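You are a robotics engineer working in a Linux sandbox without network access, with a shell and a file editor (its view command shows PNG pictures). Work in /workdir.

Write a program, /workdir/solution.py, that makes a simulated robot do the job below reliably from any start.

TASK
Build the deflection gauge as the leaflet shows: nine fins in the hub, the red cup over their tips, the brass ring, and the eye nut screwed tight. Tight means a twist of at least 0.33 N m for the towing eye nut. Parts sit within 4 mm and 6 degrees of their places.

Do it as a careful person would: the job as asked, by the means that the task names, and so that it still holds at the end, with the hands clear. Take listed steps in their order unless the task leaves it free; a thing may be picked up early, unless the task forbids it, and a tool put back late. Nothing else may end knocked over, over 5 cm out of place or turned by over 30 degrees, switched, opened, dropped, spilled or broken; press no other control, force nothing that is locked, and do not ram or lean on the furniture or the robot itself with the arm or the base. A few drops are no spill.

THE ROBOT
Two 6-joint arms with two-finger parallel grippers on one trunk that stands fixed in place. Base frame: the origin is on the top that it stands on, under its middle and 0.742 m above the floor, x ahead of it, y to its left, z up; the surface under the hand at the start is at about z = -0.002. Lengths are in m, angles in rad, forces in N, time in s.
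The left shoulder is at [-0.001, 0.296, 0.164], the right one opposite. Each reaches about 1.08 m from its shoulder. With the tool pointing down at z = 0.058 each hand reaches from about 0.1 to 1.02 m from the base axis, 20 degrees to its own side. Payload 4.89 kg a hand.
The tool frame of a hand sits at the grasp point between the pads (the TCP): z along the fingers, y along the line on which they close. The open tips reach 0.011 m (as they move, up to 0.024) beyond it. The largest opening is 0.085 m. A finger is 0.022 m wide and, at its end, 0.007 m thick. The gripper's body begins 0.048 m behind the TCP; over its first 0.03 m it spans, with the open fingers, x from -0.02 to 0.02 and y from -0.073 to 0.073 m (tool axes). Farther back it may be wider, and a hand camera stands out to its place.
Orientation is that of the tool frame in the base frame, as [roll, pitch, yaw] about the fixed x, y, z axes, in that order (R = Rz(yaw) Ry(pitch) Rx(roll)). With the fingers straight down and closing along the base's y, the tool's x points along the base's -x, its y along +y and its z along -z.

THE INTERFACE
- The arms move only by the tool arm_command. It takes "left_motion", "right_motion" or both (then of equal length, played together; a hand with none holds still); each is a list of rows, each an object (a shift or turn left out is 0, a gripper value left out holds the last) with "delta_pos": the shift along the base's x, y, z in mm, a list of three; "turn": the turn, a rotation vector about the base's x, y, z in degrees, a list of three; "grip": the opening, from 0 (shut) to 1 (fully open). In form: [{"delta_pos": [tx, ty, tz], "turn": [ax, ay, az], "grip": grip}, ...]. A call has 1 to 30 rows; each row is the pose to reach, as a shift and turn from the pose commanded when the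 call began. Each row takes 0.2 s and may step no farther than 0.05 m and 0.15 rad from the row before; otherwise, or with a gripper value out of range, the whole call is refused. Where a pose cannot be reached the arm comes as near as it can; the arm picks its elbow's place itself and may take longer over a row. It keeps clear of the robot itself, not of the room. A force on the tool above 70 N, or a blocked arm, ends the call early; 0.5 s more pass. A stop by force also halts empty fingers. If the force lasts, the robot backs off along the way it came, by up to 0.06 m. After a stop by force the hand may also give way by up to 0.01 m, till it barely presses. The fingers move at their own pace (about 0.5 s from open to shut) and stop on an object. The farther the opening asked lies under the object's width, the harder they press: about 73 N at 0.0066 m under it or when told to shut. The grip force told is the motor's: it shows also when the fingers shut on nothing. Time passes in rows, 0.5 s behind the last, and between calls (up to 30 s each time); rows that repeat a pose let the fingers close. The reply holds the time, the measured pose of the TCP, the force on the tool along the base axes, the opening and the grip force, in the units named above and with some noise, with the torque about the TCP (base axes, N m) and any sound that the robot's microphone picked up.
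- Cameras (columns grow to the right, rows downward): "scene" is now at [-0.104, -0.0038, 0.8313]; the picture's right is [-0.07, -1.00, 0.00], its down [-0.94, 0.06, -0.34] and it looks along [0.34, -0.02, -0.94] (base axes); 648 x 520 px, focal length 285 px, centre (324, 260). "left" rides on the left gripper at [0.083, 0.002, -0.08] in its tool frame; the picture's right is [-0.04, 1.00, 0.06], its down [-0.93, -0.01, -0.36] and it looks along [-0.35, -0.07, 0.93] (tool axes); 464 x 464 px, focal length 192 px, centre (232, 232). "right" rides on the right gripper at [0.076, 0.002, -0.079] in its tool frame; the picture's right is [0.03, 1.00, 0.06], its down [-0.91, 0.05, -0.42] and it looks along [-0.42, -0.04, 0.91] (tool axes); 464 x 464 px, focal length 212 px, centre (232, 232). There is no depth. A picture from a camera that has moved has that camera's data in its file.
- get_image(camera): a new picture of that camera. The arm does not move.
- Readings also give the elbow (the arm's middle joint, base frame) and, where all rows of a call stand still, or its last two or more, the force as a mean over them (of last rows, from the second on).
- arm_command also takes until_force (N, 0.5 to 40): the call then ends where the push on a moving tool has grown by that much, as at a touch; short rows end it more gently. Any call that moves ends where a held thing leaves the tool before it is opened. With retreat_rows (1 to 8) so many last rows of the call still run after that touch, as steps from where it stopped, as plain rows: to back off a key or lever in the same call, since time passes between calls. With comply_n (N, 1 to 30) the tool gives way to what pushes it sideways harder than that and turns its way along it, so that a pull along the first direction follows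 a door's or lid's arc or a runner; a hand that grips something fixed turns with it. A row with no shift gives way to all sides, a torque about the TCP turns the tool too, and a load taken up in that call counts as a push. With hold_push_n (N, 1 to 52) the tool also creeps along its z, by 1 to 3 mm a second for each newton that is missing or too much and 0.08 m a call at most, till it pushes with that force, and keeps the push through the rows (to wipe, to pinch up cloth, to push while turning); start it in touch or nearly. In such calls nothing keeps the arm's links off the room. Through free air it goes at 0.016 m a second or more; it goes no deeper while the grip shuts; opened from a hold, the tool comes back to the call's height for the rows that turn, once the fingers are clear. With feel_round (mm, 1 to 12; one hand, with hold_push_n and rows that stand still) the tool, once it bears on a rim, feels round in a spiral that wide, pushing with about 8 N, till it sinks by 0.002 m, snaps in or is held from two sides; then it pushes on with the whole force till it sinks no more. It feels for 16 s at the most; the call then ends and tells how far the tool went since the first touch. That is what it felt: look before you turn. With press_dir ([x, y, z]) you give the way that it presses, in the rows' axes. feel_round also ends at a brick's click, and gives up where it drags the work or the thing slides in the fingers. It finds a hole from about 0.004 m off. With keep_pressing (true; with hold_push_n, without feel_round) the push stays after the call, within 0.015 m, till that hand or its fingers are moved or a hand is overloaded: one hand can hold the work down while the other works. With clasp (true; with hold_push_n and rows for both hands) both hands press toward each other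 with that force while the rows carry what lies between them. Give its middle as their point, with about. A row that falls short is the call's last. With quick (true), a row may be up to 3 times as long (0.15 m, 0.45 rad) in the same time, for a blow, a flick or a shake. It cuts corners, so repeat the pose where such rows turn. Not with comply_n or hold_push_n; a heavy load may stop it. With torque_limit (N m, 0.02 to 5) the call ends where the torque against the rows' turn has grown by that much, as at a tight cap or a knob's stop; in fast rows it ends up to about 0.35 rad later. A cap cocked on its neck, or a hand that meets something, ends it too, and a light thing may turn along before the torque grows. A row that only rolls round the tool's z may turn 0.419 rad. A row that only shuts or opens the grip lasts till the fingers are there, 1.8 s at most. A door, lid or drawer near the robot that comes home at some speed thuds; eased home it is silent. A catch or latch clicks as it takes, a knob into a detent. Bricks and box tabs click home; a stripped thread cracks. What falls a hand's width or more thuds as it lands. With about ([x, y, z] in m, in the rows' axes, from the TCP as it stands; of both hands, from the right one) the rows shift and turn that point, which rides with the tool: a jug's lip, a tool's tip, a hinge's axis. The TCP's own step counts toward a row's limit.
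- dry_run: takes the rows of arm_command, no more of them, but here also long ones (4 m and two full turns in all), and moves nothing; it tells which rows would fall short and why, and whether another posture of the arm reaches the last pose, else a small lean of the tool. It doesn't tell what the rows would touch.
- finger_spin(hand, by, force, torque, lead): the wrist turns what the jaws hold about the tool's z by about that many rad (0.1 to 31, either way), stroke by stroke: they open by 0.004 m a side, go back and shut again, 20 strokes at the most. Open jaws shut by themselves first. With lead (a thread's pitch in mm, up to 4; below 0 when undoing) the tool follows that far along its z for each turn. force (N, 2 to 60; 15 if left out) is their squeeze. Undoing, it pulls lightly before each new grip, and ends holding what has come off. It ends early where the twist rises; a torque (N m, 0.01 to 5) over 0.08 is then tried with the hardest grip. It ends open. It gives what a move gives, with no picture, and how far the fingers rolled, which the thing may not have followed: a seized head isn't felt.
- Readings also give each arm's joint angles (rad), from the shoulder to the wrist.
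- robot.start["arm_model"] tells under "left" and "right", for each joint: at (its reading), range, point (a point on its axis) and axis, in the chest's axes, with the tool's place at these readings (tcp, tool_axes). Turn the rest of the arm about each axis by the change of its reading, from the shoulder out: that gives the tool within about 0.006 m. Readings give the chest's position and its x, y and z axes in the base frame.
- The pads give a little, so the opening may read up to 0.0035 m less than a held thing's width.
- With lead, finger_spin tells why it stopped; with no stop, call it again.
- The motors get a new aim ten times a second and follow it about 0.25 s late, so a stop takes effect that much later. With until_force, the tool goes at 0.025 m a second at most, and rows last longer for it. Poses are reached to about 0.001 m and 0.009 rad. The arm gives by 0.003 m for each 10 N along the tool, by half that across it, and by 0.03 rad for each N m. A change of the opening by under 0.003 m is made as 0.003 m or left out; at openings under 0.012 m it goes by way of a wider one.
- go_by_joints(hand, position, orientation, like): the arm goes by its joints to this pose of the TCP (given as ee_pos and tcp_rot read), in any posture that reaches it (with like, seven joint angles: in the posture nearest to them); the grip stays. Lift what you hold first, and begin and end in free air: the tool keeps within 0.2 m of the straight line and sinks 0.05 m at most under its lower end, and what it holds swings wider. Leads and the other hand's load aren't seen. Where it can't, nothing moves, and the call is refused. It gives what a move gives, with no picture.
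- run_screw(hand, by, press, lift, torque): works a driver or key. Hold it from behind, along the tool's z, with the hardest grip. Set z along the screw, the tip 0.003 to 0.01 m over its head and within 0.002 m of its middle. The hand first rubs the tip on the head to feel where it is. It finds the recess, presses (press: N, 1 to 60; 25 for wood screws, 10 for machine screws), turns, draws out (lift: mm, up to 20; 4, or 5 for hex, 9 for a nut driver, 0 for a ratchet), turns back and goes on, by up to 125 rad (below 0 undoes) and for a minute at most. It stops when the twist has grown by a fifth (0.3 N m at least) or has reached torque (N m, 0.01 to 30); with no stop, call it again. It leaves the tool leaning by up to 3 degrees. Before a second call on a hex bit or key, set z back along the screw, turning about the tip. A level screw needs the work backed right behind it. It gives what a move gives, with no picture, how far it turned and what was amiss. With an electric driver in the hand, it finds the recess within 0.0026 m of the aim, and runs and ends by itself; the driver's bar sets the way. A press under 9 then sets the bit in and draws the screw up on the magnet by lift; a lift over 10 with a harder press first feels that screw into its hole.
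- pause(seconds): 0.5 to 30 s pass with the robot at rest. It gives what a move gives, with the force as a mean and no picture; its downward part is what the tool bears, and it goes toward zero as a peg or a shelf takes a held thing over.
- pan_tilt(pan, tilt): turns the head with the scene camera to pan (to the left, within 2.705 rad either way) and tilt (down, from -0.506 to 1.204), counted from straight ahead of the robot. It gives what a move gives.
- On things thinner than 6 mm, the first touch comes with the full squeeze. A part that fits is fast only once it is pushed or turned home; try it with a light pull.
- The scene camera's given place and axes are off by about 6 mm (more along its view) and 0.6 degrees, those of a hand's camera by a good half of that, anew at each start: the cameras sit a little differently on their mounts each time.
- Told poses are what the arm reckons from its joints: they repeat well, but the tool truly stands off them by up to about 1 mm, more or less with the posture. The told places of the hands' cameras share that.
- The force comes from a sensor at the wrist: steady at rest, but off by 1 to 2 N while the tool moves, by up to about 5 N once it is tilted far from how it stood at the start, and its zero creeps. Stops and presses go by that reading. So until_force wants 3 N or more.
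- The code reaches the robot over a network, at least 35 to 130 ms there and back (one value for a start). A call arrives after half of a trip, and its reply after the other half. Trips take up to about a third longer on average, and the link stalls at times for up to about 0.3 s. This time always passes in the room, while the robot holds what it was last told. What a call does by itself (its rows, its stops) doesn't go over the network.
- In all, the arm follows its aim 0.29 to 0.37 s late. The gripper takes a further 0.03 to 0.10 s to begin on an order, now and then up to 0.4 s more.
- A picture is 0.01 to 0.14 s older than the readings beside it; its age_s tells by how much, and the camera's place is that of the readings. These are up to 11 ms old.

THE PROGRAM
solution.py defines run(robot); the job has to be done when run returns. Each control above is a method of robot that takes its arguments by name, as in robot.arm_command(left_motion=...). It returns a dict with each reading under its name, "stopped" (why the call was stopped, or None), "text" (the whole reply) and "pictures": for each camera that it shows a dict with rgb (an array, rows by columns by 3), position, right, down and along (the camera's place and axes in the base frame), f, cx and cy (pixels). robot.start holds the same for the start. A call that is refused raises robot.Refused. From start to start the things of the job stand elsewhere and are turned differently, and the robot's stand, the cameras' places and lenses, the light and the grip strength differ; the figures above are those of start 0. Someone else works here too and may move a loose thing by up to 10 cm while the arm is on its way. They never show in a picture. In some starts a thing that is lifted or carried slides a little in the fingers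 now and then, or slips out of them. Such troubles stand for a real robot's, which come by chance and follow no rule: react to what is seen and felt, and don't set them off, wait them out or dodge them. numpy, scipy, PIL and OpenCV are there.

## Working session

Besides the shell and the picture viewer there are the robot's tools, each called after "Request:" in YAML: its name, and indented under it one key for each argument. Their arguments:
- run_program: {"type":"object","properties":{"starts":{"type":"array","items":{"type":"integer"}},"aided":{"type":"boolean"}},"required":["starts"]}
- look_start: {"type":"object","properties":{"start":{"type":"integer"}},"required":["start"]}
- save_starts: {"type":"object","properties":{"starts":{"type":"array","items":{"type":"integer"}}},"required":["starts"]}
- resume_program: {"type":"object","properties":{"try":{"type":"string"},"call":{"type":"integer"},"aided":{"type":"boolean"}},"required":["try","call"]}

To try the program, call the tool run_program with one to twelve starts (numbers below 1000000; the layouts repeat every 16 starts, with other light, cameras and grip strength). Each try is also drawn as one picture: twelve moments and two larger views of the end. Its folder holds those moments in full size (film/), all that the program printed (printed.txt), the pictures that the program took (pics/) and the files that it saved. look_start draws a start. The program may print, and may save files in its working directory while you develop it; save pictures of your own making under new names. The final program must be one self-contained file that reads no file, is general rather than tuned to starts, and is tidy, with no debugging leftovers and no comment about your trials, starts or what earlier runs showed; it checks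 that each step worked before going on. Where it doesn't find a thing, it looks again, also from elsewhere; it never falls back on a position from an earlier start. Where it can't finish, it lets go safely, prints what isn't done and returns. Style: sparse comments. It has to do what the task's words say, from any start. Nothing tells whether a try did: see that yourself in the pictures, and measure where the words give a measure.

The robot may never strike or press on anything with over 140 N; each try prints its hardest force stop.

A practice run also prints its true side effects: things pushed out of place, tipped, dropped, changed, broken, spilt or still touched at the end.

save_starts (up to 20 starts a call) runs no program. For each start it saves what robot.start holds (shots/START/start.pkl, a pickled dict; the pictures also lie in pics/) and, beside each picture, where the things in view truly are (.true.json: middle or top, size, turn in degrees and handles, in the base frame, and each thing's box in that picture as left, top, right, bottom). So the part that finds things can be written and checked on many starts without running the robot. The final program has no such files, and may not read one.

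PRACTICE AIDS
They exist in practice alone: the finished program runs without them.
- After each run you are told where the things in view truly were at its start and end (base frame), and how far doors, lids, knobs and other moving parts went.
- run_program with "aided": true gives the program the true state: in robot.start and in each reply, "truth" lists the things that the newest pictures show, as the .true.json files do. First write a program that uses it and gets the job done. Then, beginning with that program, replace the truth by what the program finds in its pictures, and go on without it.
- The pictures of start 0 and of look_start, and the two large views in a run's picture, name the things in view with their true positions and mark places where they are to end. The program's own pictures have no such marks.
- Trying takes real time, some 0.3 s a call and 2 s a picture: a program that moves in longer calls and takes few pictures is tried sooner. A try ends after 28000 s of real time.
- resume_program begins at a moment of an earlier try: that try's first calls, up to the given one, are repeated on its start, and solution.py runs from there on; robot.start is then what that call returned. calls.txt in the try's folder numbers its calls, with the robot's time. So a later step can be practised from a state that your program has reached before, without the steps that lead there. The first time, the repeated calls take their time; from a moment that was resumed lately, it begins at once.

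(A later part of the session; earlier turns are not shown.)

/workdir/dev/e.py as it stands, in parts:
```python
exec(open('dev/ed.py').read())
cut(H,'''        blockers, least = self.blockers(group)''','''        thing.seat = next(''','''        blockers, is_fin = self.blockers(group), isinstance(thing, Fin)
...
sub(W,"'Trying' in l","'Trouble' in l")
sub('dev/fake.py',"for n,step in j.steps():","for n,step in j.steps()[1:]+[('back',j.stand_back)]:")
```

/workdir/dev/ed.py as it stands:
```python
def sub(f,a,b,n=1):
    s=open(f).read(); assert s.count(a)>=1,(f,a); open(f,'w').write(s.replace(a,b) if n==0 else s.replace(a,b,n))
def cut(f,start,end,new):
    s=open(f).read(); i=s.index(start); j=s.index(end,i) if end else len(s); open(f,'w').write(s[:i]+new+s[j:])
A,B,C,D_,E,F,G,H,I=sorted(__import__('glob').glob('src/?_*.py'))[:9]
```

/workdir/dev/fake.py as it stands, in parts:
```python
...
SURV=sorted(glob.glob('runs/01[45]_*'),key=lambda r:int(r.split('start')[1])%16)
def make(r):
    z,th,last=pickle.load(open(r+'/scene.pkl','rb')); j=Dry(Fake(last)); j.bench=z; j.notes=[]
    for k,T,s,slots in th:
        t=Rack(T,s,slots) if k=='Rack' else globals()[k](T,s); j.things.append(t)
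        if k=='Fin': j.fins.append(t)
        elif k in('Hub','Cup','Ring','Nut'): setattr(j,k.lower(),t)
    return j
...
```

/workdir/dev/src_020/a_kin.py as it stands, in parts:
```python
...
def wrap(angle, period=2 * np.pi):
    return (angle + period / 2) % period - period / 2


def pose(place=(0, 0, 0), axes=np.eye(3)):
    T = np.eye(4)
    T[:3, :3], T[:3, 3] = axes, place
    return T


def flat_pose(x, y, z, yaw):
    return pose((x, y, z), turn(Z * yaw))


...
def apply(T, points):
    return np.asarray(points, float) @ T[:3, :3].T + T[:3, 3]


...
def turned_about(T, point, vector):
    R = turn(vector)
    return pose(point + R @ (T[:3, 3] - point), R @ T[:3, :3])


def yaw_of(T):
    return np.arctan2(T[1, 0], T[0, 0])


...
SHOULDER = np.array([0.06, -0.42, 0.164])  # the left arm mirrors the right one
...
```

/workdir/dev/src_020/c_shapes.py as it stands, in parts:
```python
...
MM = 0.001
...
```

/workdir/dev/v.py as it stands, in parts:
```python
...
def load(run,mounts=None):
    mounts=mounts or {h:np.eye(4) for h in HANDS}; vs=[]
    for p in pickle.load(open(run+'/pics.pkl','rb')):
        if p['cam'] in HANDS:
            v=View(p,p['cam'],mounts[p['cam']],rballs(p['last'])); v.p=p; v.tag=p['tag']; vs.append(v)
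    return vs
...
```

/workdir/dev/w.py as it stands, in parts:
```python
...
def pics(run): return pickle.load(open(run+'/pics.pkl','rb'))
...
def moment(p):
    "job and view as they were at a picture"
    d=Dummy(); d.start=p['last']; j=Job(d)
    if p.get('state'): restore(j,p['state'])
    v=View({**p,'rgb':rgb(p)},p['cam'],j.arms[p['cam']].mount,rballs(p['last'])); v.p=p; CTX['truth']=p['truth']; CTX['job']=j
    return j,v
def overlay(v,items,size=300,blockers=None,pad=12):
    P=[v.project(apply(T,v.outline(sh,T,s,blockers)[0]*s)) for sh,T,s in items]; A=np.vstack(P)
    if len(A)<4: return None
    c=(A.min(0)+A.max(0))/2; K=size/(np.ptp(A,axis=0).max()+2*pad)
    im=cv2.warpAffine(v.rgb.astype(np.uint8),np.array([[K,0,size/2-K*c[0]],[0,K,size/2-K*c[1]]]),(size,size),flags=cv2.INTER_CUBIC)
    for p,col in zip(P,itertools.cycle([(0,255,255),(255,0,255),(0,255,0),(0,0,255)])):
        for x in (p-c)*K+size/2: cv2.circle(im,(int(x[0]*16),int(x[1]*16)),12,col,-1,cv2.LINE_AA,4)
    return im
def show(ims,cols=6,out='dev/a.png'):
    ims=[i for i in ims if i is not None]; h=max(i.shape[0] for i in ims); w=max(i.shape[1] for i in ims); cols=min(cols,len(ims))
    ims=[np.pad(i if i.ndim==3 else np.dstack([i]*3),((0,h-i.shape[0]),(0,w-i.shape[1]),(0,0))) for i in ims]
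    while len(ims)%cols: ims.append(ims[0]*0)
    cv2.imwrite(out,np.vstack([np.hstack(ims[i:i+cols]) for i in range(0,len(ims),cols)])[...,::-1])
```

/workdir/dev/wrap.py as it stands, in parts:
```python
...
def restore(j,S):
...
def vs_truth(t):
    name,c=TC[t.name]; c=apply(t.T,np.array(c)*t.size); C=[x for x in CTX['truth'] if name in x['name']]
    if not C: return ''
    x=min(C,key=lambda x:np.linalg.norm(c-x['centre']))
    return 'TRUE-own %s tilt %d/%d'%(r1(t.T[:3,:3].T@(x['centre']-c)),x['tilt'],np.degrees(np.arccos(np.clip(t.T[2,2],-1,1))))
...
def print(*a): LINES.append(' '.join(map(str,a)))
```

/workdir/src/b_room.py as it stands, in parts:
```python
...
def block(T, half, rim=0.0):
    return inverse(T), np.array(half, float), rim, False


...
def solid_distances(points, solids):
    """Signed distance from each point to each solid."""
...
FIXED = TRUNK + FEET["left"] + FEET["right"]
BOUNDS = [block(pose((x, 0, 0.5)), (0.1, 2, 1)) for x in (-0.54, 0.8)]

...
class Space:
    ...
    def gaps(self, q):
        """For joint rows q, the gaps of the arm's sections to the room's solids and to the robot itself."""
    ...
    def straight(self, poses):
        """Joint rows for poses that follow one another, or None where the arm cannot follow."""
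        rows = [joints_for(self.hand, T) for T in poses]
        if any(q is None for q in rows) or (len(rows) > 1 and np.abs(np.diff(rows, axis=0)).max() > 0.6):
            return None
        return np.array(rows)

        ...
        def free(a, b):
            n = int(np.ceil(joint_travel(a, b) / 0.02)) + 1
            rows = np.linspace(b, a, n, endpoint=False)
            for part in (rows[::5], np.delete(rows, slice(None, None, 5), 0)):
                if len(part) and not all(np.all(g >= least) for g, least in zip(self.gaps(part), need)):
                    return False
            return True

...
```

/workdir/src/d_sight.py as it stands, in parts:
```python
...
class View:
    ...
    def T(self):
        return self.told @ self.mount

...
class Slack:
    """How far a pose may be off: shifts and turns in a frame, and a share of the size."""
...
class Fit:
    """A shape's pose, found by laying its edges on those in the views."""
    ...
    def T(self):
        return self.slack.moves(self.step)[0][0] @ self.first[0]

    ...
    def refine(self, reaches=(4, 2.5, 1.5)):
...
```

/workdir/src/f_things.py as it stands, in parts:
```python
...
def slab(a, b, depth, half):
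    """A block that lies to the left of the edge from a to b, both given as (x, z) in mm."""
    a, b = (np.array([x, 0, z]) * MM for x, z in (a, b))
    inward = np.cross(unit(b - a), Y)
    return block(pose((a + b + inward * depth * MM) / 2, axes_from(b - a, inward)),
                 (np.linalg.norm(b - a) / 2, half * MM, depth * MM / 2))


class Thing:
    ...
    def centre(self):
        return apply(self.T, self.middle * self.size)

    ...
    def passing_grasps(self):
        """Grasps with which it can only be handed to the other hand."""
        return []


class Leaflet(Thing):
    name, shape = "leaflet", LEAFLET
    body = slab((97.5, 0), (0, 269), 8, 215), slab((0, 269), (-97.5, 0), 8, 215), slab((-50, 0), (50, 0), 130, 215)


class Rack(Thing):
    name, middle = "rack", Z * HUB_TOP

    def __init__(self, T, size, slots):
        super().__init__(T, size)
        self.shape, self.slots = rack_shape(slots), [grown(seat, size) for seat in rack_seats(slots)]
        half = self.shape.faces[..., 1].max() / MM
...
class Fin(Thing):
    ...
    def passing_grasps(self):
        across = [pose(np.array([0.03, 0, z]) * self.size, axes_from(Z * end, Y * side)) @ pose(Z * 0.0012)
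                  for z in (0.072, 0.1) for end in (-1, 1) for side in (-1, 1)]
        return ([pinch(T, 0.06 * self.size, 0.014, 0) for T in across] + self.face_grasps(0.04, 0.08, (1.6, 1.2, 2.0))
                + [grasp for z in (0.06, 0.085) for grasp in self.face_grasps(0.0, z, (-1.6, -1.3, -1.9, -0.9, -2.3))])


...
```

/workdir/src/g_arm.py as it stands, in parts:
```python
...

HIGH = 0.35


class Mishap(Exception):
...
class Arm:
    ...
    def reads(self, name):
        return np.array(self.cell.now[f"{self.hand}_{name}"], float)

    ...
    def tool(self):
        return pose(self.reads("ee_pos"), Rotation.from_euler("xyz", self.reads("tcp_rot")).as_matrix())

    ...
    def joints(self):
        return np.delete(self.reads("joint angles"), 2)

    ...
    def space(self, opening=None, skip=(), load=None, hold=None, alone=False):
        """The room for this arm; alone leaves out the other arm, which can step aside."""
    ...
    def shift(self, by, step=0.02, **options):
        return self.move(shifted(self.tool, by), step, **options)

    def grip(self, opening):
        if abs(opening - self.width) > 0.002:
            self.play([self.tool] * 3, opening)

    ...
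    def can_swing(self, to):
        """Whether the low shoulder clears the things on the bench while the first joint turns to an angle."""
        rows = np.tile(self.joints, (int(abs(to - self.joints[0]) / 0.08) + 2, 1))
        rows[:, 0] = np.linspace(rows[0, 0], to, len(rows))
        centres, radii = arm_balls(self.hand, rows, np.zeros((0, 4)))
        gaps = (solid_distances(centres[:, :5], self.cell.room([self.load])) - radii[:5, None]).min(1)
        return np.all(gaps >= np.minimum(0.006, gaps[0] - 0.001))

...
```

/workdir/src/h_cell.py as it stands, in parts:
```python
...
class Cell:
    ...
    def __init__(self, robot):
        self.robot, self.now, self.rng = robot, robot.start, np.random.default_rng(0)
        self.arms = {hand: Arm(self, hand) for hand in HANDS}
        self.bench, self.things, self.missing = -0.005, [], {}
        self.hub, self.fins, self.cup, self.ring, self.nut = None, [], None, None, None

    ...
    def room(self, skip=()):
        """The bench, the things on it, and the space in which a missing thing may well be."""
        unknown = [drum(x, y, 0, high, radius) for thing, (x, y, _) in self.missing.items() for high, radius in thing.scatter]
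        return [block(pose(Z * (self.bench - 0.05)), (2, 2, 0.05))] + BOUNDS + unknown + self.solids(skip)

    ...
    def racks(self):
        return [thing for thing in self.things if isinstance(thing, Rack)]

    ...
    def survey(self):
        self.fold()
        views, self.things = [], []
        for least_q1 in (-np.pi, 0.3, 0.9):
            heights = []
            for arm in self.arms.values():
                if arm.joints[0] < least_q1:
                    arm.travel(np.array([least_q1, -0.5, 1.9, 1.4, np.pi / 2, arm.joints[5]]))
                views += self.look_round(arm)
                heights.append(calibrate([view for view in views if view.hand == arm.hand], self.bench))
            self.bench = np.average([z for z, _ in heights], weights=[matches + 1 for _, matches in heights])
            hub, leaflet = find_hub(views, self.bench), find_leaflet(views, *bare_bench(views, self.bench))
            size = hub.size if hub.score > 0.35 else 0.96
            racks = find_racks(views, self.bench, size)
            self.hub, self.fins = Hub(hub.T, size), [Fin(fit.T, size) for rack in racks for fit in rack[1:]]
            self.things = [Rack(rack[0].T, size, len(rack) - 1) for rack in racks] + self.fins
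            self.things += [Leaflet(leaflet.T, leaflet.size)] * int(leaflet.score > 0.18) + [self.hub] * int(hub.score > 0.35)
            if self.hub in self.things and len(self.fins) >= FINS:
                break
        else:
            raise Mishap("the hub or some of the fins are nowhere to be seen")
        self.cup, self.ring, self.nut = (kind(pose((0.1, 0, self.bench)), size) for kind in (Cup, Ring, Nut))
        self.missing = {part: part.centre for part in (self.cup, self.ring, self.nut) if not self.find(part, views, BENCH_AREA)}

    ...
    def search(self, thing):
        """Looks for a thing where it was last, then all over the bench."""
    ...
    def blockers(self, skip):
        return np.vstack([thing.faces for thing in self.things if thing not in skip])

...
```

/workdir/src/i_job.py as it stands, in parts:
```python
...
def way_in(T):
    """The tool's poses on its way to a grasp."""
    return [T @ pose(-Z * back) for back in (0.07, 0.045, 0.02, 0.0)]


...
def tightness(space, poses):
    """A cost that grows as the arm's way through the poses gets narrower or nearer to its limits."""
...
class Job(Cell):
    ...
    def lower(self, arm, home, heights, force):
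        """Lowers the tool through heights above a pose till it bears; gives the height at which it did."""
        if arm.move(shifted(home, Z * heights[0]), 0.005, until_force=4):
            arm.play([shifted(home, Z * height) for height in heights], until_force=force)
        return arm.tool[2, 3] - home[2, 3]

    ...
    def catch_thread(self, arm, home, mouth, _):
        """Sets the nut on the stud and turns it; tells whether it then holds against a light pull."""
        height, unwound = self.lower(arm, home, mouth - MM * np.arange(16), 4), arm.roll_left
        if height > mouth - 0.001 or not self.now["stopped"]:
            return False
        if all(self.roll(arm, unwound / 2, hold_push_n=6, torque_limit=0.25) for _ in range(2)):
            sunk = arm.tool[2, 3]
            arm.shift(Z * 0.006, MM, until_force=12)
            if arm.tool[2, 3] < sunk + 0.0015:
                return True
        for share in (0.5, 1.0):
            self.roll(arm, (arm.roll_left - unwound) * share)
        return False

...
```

View /workdir/runs/022_start25/film.png

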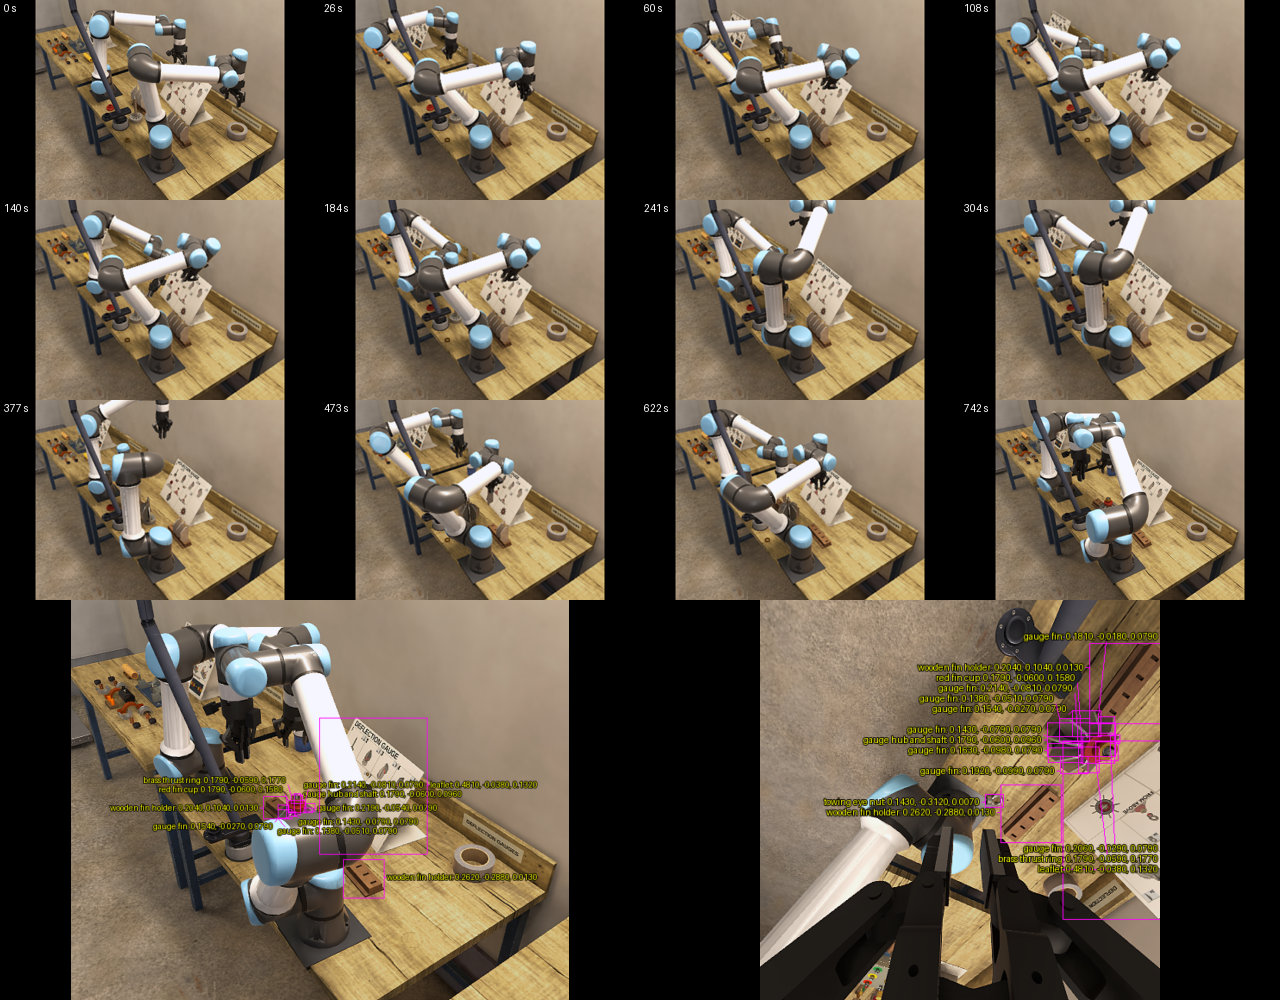

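```bash
cd /workdir && export OMP_NUM_THREADS=1 OPENBLAS_NUM_THREADS=1 && cat > dev/t2.py <<'EOF'
exec(open('dev/w.py').read())
def names(j,skip): return ['bench','wall','wall']+['%s%d.%d'%(t.name,i,k) for i,t in enumerate(j.things) if t not in skip for k in range(len(t.body))]
def why(j,a,f,P,op):
    sp=a.space(op,[f],alone=True); q=sp.straight(P)
    if q is None: return 'noIK'
    ro,rb=sp.gaps(q); i=np.unravel_index(ro.argmin(),(len(P),3,len(sp.room))); k=rb.argmin()%rb.shape[1]
    return '%.1f room %.0f p%d sec%d %s; robot %.0f sec%d #%d swing %d'%(tightness(sp,P),ro.min()*1000,i[0],i[1],names(j,[f])[i[2]],rb.min()*1000,k//9,k%9,a.can_swing(q[0,0]))
def explain(j,f,G):
    print('  part',f.centre,round(np.degrees(yaw_of(f.T))),f.T[:3,2],[a.joints[0] for a in j.arms.values()])
    for g in G: print('   %.1f'%g.cost,' || '.join(why(j,a,f,way_in(f.T@g.T),g.opening) for a in j.arms.values()))
def last(run):
    P=pics(run); j,v=moment(P[-1]); S=pickle.load(open(run+'/state.pkl','rb')); restore(j,S[max(S)][1]); return j
if __name__=='__main__':
    j=last('runs/022_start26'); f=[f for f in j.fins if f.seat is None][0]
    explain(j,f,f.passing_grasps()[:8]); print([ (t.T[:3,3],yaw_of(t.T),t.size) for t in j.things if isinstance(t,Leaflet)])
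    j=last('runs/022_start25'); explain(j,j.nut,j.nut.passing_grasps())
EOF
python dev/t2.py | cut -c1-200
```

```text
  part [ 0.4169  0.2117 -0.0041] 119 [-0.8742 -0.4855 -0.0036] [np.float64(1.4), np.float64(0.747)]
   0.0 inf room -87 p0 sec1 bench; robot 8 sec3 #0 swing 1 || noIK
   0.0 inf room -8 p3 sec2 leaflet10.2; robot 136 sec3 #0 swing 1 || inf room -49 p3 sec1 leaflet10.0; robot 134 sec3 #0 swing 1
   0.0 inf room -87 p0 sec1 bench; robot 53 sec3 #0 swing 1 || noIK
   0.0 inf room -8 p3 sec2 leaflet10.2; robot 136 sec3 #0 swing 1 || inf room -49 p3 sec1 leaflet10.0; robot 134 sec3 #0 swing 1
   0.0 inf room -85 p1 sec1 bench; robot 7 sec3 #0 swing 1 || noIK
   0.0 inf room -20 p2 sec2 leaflet10.0; robot 135 sec3 #0 swing 1 || inf room -33 p3 sec1 leaflet10.1; robot 135 sec3 #0 swing 1
   0.0 inf room -85 p1 sec1 bench; robot 56 sec3 #0 swing 1 || noIK
   0.0 inf room -20 p2 sec2 leaflet10.0; robot 135 sec3 #0 swing 1 || inf room -33 p3 sec1 leaflet10.1; robot 135 sec3 #0 swing 1
[(array([ 0.4645, -0.0606, -0.0061]), np.float64(3.060720025717714), np.float64(1.0089138979023848))]
  part [ 0.1483 -0.3093  0.0066] 31 [ 0.8381  0.4995 -0.2194] [np.float64(1.169), np.float64(1.4)]
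   -0.2 inf room 9 p3 sec2 bench; robot -15 sec2 #5 swing 1 || noIK
   0.2 0.9 room 9 p3 sec2 bench; robot 16 sec2 #6 swing 1 || noIK
   0.1 inf room 9 p3 sec2 bench; robot -36 sec2 #5 swing 1 || noIK
   0.5 inf room 9 p3 sec2 bench; robot -8 sec1 #5 swing 1 || noIK
   0.4 inf room 7 p3 sec2 bench; robot -53 sec1 #5 swing 1 || noIK
   0.8 inf room 7 p3 sec2 bench; robot -53 sec1 #5 swing 1 || noIK
   0.0 inf room 7 p3 sec2 bench; robot 6 sec2 #5 swing 1 || inf room 7 p3 sec2 bench; robot -32 sec3 #0 swing 1
   0.4 0.7 room 7 p3 sec2 bench; robot 17 sec2 #6 swing 1 || 1.4 room 7 p3 sec2 bench; robot 17 sec2 #8 swing 1
   0.0 inf room 3 p3 sec2 bench; robot -31 sec2 #5 swing 1 || noIK
   0.5 1.5 room 3 p3 sec2 bench; robot 12 sec2 #6 swing 1 || noIK
   0.4 inf room 4 p3 sec2 bench; robot -67 sec2 #5 swing 1 || noIK
   0.8 inf room 4 p3 sec2 bench; robot -23 sec1 #5 swing 1 || noIK
   0.6 inf room 2 p3 sec2 bench; robot -77 sec1 #5 swing 1 || noIK
   1.1 inf room 2 p3 sec2 bench; robot -77 sec1 #5 swing 1 || noIK
   0.2 inf room 1 p3 sec2 bench; robot -7 sec2 #5 swing 1 || inf room 1 p3 sec2 bench; robot -38 sec3 #0 swing 1
   0.7 1.0 room 1 p3 sec2 bench; robot 16 sec2 #6 swing 1 || inf room 1 p3 sec2 bench; robot -9 sec3 #0 swing 1
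   0.0 inf room 3 p3 sec2 bench; robot 6 sec2 #5 swing 1 || noIK
   0.5 0.5 room 3 p3 sec2 bench; robot 18 sec2 #6 swing 1 || noIK
   0.4 inf room 4 p3 sec2 bench; robot -14 sec2 #5 swing 1 || noIK
   0.8 2.0 room 4 p3 sec2 bench; robot 9 sec2 #6 swing 1 || noIK
   0.6 inf room 2 p3 sec2 bench; robot -27 sec2 #5 swing 1 || noIK
   1.1 inf room 2 p3 sec2 bench; robot -27 sec2 #5 swing 1 || noIK
   0.2 inf room -1 p3 sec1 brass ring14.0; robot 19 sec2 #6 swing 1 || inf room 1 p3 sec2 bench; robot -12 sec3 #0 swing 1
   0.7 inf room -1 p3 sec1 brass ring14.0; robot 19 sec2 #6 swing 1 || noIK
   -0.2 noIK || noIK
   0.2 noIK || noIK
   0.1 noIK || noIK
   0.5 noIK || noIK
   0.4 noIK || noIK
   0.8 noIK || noIK
   0.0 noIK || noIK
   0.4 noIK || noIK
   0.0 noIK || noIK
   0.5 noIK || noIK
   0.4 noIK || noIK
   0.8 noIK || noIK
   0.6 noIK || noIK
   1.1 noIK || noIK
   0.2 noIK || noIK
   0.7 noIK || noIK
   0.0 noIK || noIK
   0.5 noIK || noIK
   0.4 noIK || noIK
   0.8 noIK || noIK
   0.6 noIK || noIK
   1.1 noIK || noIK
   0.2 noIK || noIK
   0.7 noIK || noIK
```

```bash
cd /workdir && export OMP_NUM_THREADS=1 OPENBLAS_NUM_THREADS=1 && cat > dev/t3.py <<'EOF'
exec(open('dev/fake.py').read().replace("__main__","x"))
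for r in SURV:
    j=make(r); L=[t for t in j.things if isinstance(t,Leaflet)][0]
    print(r[14:],'leaf',L.T[:2,3],'%.2f'%wrap(yaw_of(L.T),np.pi),'%.2f'%L.size,'hub',j.hub.T[:2,3],'cup',j.cup.T[:2,3],'ring',j.ring.T[:2,3],'nut',j.nut.centre[:2],'%.1f'%yaw_of(j.nut.T),[(np.round(k.T[:2,3],2).tolist(),round(float(yaw_of(k.T)),1)) for k in j.racks()])
EOF
python dev/t3.py; grep -n -B3 -A12 "held up" runs/022_start24/log.txt | head -50 | cut -c1-260
```

```text
0 leaf [ 0.476 -0.034] 0.09 0.96 hub [0.188 0.033] cup [0.03  0.274] ring [ 0.173 -0.308] nut [ 0.312 -0.368] 0.7 [([0.28, -0.19], 0.1), ([0.23, 0.23], 0.0)]
1 leaf [ 0.412 -0.036] 0.05 0.93 hub [0.158 0.007] cup [0.03  0.222] ring [ 0.042 -0.229] nut [ 0.246 -0.305] 2.0 [([0.18, -0.19], 0.3), ([0.18, 0.28], 0.1)]
18 leaf [0.458 0.051] 0.34 0.93 hub [0.193 0.017] cup [0.038 0.185] ring [ 0.177 -0.247] nut [ 0.073 -0.209] -1.5 [([0.15, 0.24], 0.1), ([0.24, -0.13], -0.4)]
3 leaf [0.436 0.053] -0.06 0.96 hub [0.148 0.101] cup [0.015 0.255] ring [ 0.11 -0.23] nut [ 0.27  -0.228] -2.2 [([0.2, -0.08], 2.9), ([0.23, 0.24], 2.9)]
4 leaf [0.458 0.065] -0.11 1.04 hub [0.13  0.126] cup [0.091 0.293] ring [ 0.268 -0.087] nut [ 0.057 -0.237] 2.3 [([0.22, 0.31], 3.1), ([0.14, -0.08], -2.4)]
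5 leaf [0.4   0.075] 0.07 1.00 hub [ 0.126 -0.011] cup [-0.01   0.241] ring [-0.03  -0.181] nut [ 0.216 -0.103] -1.4 [([0.21, 0.18], -0.1), ([0.12, -0.14], -0.4)]
6 leaf [0.451 0.139] -0.12 0.92 hub [0.208 0.123] cup [0.031 0.172] ring [ 0.001 -0.192] nut [ 0.116 -0.145] 2.2 [([0.2, 0.32], 0.1), ([0.27, -0.14], 0.3)]
7 leaf [0.436 0.231] -0.01 0.97 hub [0.092 0.191] cup [0.039 0.297] ring [-0.002 -0.136] nut [ 0.302 -0.045] 0.2 [([0.14, -0.07], -0.0), ([0.2, 0.44], -0.2)]
8 leaf [0.433 0.08 ] 0.05 1.05 hub [ 0.114 -0.026] cup [-0.058  0.207] ring [ 0.309 -0.256] nut [ 0.164 -0.288] -0.1 [([0.16, 0.23], -0.2), ([0.23, -0.11], 0.1)]
9 leaf [ 0.48  -0.039] -0.07 0.99 hub [ 0.112 -0.002] cup [0.011 0.206] ring [-0.023 -0.154] nut [ 0.147 -0.311] 0.6 [([0.2, 0.1], -3.0), ([0.26, -0.29], 3.1)]
10 leaf [ 0.464 -0.06 ] -0.08 1.01 hub [ 0.128 -0.007] cup [-0.018  0.196] ring [ 0.081 -0.233] nut [ 0.04  -0.107] -2.8 [([0.2, -0.24], 0.0), ([0.25, 0.17], -0.1)]
11 leaf [0.456 0.033] 0.05 1.07 hub [0.148 0.043] cup [0.021 0.118] ring [ 0.056 -0.16 ] nut [ 0.06 -0.08] 1.9 [([0.18, -0.17], -0.0), ([0.22, 0.33], 0.6)]
13 leaf [-0.181 -0.002] -0.13 0.88 hub [0.214 0.123] cup [ 0.164 -0.036] ring [0.18  0.285] nut [0.325 0.193] -0.4 [([0.21, -0.16], -2.3), ([0.06, 0.14], 2.9)]
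14 leaf [0.422 0.042] -0.05 1.05 hub [0.184 0.006] cup [-0.044  0.212] ring [ 0.018 -0.244] nut [ 0.03  -0.153] 0.9 [([0.15, 0.24], -0.2), ([0.23, -0.26], -0.1)]
15 leaf [ 0.441 -0.086] -0.02 1.02 hub [0.133 0.015] cup [0.054 0.292] ring [ 0.267 -0.27 ] nut [ 0.053 -0.111] -2.0 [([0.14, -0.24], 0.4), ([0.2, 0.3], -0.0)]
120- 315  621.9   sight hub True worth 0.66 pic 56 score 0.57 n 34 [-0.1  0.3 -0. ] [ 0.   0.  -0.3] TRUE-own [ 0.3 -0.6 -0.8] tilt 0/0
121- 315  621.9   slid pic 56 score 0.63 n 98 [-1.5  1.1 -2.1] [ 1.6  2.7 -0. ] TRUE-own [ 0.1 -0.5  1. ] tilt 0/0
122- 318  626.0    NOTE the left wrist leant on something, up to 88 N | hardest press of base, trunk or arm so far: 68 N | stops so far: 1 | stopped in row 7 (left hand): the arm was blocked; the commanded pose is now the measured one
123:Trouble: the left arm was held up on its way.
124- 320  627.9    NOTE the left wrist leant on something, up to 9 N | hardest press of base, trunk or arm so far: 68 N | stops so far: 1
125- 321  629.4   sight hub True worth 0.65 pic 57 score 0.64 n 33 [-0.1 -0.1 -0.1] [0.  0.  0.1] TRUE-own [ 0.4 -0.4 -0.8] tilt 0/0
126- 321  629.4   slid pic 57 score 0.62 n 100 [-1.6  1.1 -2.4] [ 1.5  2.6 -0. ] TRUE-own [-0.4  0.1  0.9] tilt 0/0
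127- 323  629.4    NOTE the left wrist leant on something, up to 42 N | hardest press of base, trunk or arm so far: 68 N | stops so far: 2 | stopped in row 3 (left hand): the arm was blocked; the commanded pose is now the measured one
128:Trouble: the left arm was held up on its way.
129- 325  631.2    NOTE the left wrist leant on something, up to 23 N | hardest press of base, trunk or arm so far: 68 N | stops so far: 2
130- 326  632.8   sight hub True worth 0.65 pic 58 score 0.61 n 34 [0.  0.  0.1] [ 0.   0.  -0.1] TRUE-own [ 0.4 -0.5 -0.8] tilt 0/0
131- 326  632.8   slid pic 58 score 0.62 n 99 [-1.5  1.1 -2.2] [ 1.5  2.5 -0. ] TRUE-own [-0.4  0.2  0.9] tilt 0/0
132- 328  632.8    NOTE the left wrist leant on something, up to 58 N | hardest press of base, trunk or arm so far: 68 N | stops so far: 3 | stopped in row 2 (left hand): the arm was blocked; the commanded pose is now the measured one
133:Trouble: the left arm was held up on its way.
134- 330  634.4    NOTE the left wrist leant on something, up to 4 N | hardest press of base, trunk or arm so far: 68 N | stops so far: 3
135- 331  636.0   sight hub True worth 0.66 pic 59 score 0.61 n 34 [0. 0. 0.] [ 0.   0.  -0.1] TRUE-own [ 0.4 -0.5 -0.9] tilt 0/0
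136- 331  636.0   slid pic 59 score 0.63 n 98 [-1.5  1.1 -2.3] [ 1.6  2.7 -0. ] TRUE-own [ 0.1 -0.5  0.9] tilt 0/0
137- 333  636.0    NOTE the left wrist leant on something, up to 32 N | hardest press of base, trunk or arm so far: 68 N | stops so far: 4 | stopped in row 2 (left hand): the arm was blocked (hand on something outside); the commanded pose is now the meas
138:Trouble: the left arm was held up on its way.
139- 335  637.6    NOTE the left wrist leant on something, up to 7 N | hardest press of base, trunk or arm so far: 68 N | stops so far: 4
140- 336  639.2   sight hub True worth 0.66 pic 60 score 0.60 n 34 [ 0.2  0.1 -0. ] [ 0.  0. -0.] TRUE-own [ 0.2 -0.6 -0.9] tilt 0/0
141- 336  639.2   slid pic 60 score 0.65 n 98 [-1.5  1.1 -2.2] [ 1.6  2.7 -0. ] TRUE-own [ 0.1 -0.5  0.9] tilt 0/0
142- 338  639.2    NOTE the left wrist leant on something, up to 45 N | hardest press of base, trunk or arm so far: 68 N | stops so far: 5 | stopped in row 3 (left hand): the arm was blocked (hand on something outside); the commanded pose is now the meas
143:Trouble: the left arm was held up on its way.
144- 340  641.7    NOTE hardest press of base, trunk or arm so far: 68 N | stops so far: 5
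145- 341  643.2   sight hub True worth 0.66 pic 61 score 0.61 n 34 [-0.1 -0.1  0. ] [0. 0. 0.] TRUE-own [ 0.4 -0.5 -0.9] tilt 0/0
146- 341  643.2   slid pic 61 score 0.63 n 99 [-1.4  1.1 -2.2] [ 1.6  2.7 -0. ] TRUE-own [ 0.1 -0.5  0.9] tilt 0/0
147- 343  643.2    NOTE the left wrist leant on something, up to 72 N | hardest press of base, trunk or arm so far: 68 N | stops so far: 6 | stopped in row 5 (left hand): the arm was blocked; the commanded pose is now the measured one
148:Trouble: the left arm was held up on its way.
149- 343  646.1 FAILED the brass ring
150- 345  646.1    NOTE hardest press of base, trunk or arm so far: 68 N | stops so far: 6
151- 346  647.6    NOTE hardest press of base, trunk or arm so far: 68 N | stops so far: 6
152- 347  653.6    NOTE hardest press of base, trunk or arm so far: 68 N | stops so far: 6
153- 348  659.5    NOTE hardest press of base, trunk or arm so far: 68 N | stops so far: 6
154- 349  662.0    NOTE hardest press of base, trunk or arm so far: 68 N | stops so far: 6
155- 349  667.3   lower -2.4 stop True F [ 0.6 -0.2  1. ] M [1.9 1.2 3. ]
156- 350  667.3    NOTE hardest press of base, trunk or arm so far: 68 N | stops so far: 6
157- 351  669.0    NOTE hardest press of base, trunk or arm so far: 68 N | stops so far: 6
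158- 353  671.4    NOTE hardest press of base, trunk or arm so far: 68 N | stops so far: 6
```

```bash
cd /workdir && export OMP_NUM_THREADS=1 OPENBLAS_NUM_THREADS=1 && cp -r src dev/src_022 && cat > dev/p1.py <<'EOF'
exec(open('dev/ed.py').read())
sub(B,'BOUNDS = [block(pose((x, 0, 0.5)), (0.1, 2, 1)) for x in (-0.54, 0.8)]',
 'BOUNDS = ([block(pose((x, 0, 0.5)), (0.3, 2, 1)) for x in (-0.66, 0.88)]\n          + [block(pose((0, y, 0)), (1, 0.3, 0.3)) for y in (-1.0, 1.0)])')
sub(F,'''slab((-50, 0), (50, 0), 130, 215)
''','''slab((-50, 0), (50, 0), 130, 215)

    def surroundings(self):
        """The wall behind it, and the back of the bench to its sides, where other things are kept."""
        T = flat_pose(*self.T[:3, 3], yaw_of(self.T) + np.pi * (self.T[:2, 0] @ self.T[:2, 3] < 0))
        solids = [block(T @ pose((0.46, 0, 0.5)), (0.3, 2, 1))]
        solids += [block(T @ pose((0.14, y, 0)), (0.2, 0.3, 0.11)) for y in (-0.63, 0.63)]
        return [solid for solid in solids if solid_distances(SHOULDER * [(1, 1, 0), (1, -1, 0)], [solid]).min() > 0.1]
''')
sub(H,"self.bench, self.things, self.missing = -0.005, [], {}","self.bench, self.bounds, self.things, self.missing = -0.005, BOUNDS, [], {}")
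sub(H,"(2, 2, 0.05))] + BOUNDS +","(2, 2, 0.05))] + self.bounds +")
sub(H,'''            self.things += [Leaflet(leaflet.T, leaflet.size)] * int(leaflet.score > 0.18) + [self.hub] * int(hub.score > 0.35)
''','''            self.things += [self.hub] * int(hub.score > 0.35)
            if leaflet.score > 0.18:
                self.things.append(Leaflet(leaflet.T, leaflet.size))
                self.bounds = BOUNDS + self.things[-1].surroundings()
''')
sub(G,'''    def grip(self, opening):''','''    def relax(self, free):
        """Gives way to the force that the tool has taken up since its sensor read free."""
        self.shift((self.reads("contact_force") - free) * GIVE)

    def grip(self, opening):''')
sub(G,'HIGH = 0.35\n','HIGH = 0.35\nGIVE = np.array([0.15, 0.15, 0.3]) * MM  # for each newton on a tool that points down\n')
sub(I,'''        height, unwound = self.lower(arm, home, mouth - MM * np.arange(16), 4), arm.roll_left
''','''        free, unwound = arm.reads("contact_force"), arm.roll_left
        height = self.lower(arm, home, mouth - MM * np.arange(16), 4)
''')
sub(I,'''            if arm.tool[2, 3] < sunk + 0.0015:
                return True''','''            if arm.tool[2, 3] < sunk + 0.0015:
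                arm.relax(free)
                return True''')
EOF
python dev/p1.py; cat > dev/t4.py <<'EOF'
exec(open('dev/w.py').read())
P=pics('runs/022_start23'); ims=[]
for k in (47,48):
    j,v=moment(P[k]); arm=[a for a in j.arms.values() if a.load][0]; part=arm.load; blockers=j.blockers([part]); T0=part.T
    print(k,v.hand,arm.hand,part.name,vs_truth(part))
    slack = Slack(arm.tool @ pose(Z * 0.006), (0.003, 0.0003 if v.hand == arm.hand else 0.001, 0.003), (0.002, 0.05, 0.002))
    pad=apply(arm.tool,Z*0.015)
    for t in (0,-.4,-.2,.2,.4):
        f=Fit(part.shape,turned_about(T0,pad,arm.tool[:3,1]*t),part.size,slack,[v],blockers).search().refine(); part.T=f.T
        print('  ',t,'%.2f %d'%(f.score,f.count),vs_truth(part)); ims.append(overlay(v,[(part.shape,f.T,part.size)],250))
show(ims,5)
EOF
python dev/t4.py; grep -n -A14 "STEP the red cup" runs/022_start23/log.txt | cut -c1-200
```

```text
47 left left red cup TRUE-own [-2.  -3.1 -1.2] tilt 18/0
   0 0.42 89 TRUE-own [-0.3  2.5 -2.7] tilt 18/0
   -0.4 0.57 96 TRUE-own [-0.9  0.9 -3. ] tilt 18/20
   -0.2 0.62 89 TRUE-own [-0.7  0.8 -1.9] tilt 18/16
   0.2 0.37 108 TRUE-own [-0.3  2.4 -0.4] tilt 18/4
   0.4 0.29 111 TRUE-own [-0.6  1.6 -5.1] tilt 18/12
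48 right left red cup TRUE-own [-1.9 -3.2 -1.3] tilt 18/0
   0 0.34 107 TRUE-own [-1.3  2.8  5. ] tilt 18/3
   -0.4 0.57 111 TRUE-own [-1.9  0.4 -0.7] tilt 18/18
   -0.2 0.56 112 TRUE-own [-2.1  0.  -0.5] tilt 18/17
   0.2 0.17 72 TRUE-own [ -3.4 -10.2  -1.9] tilt 18/14
   0.4 0.24 95 TRUE-own [ -4.3 -12.5   0.6] tilt 18/24
91: 243  478.2 STEP the red cup cpu 44
92- 248  486.9    DRY right hand would fall short: row 19, 20, 21, 22, 23, 24, 25, 26, 27 (row 19: the arm would meet the other arm; short by 0.003 m and 0.0 rad; no clear posture reaches the last pos
93- 248  486.9  take right red cup False cost 0.00 [0.0377 0.296  0.0086] w 16.8/36.5 F [-0.4 -0.5  0.2] 0.1
94- 249  486.9    DRY right hand would fall short: row 19, 20, 21, 22, 23, 24, 25, 26, 27 (row 19: the arm would meet the other arm; short by 0.014 m and 0.035 rad; no clear posture reaches the last p
95- 249  486.9  take right red cup False cost 0.00 [0.0377 0.296  0.0086] w 16.8/36.5 F [-0.4 -0.5  0.2] 0.1
96- 250  486.9    DRY right hand would fall short: row 19, 20, 21, 22, 23, 24, 25, 26, 27 (row 19: the arm would meet the other arm; short by 0.017 m and 0.035 rad; no clear posture reaches the last p
97- 250  486.9  take right red cup False cost 0.00 [0.0377 0.296  0.0086] w 16.8/36.5 F [-0.4 -0.5  0.2] 0.1
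98- 251  486.9    DRY right hand would fall short: row 20, 21, 22, 23, 24, 25, 26, 27, 28 (row 20: the arm would meet the other arm; short by 0.013 m and 0.035 rad; no clear posture reaches the last p
99- 251  486.9  take right red cup False cost 0.00 [0.0377 0.296  0.0086] w 16.8/36.5 F [-0.4 -0.5  0.2] 0.1
100- 256  493.6   sight red cup True worth 0.98 pic 46 score 0.74 n 115 [-0.1 -1.   0.3] [ 0.  0. -0.] TRUE-own [-0.5  2.  -0.2] tilt 0/0
101- 259  499.7  take left red cup True cost 0.90 [0.0375 0.295  0.0089] w 36.0/36.5 F [ 1.2  2.  -2.3] 62.2
102- 265  508.0   sight hub True worth 0.55 pic 47 score 0.46 n 9 [-0.4  1.   0.1] [ 0.   0.  -0.2] TRUE-own [ 0.  -0.1 -2.5] tilt 0/0
103- 265  508.0   slid pic 47 score 0.49 n 80 [-2.1 -6.5 -3.8] [-11.3   3.    0. ] TRUE-own [-2.  -3.1 -1.2] tilt 18/0
104- 268  514.5   look right [0.2922 0.0182 0.2854]
105- 268  514.5   slid pic 48 score 0.36 n 107 [-1.5 -7.6 -6.5] [-3.2  0.9 -0. ] TRUE-own [-1.9 -3.2 -1.3] tilt 18/0
```

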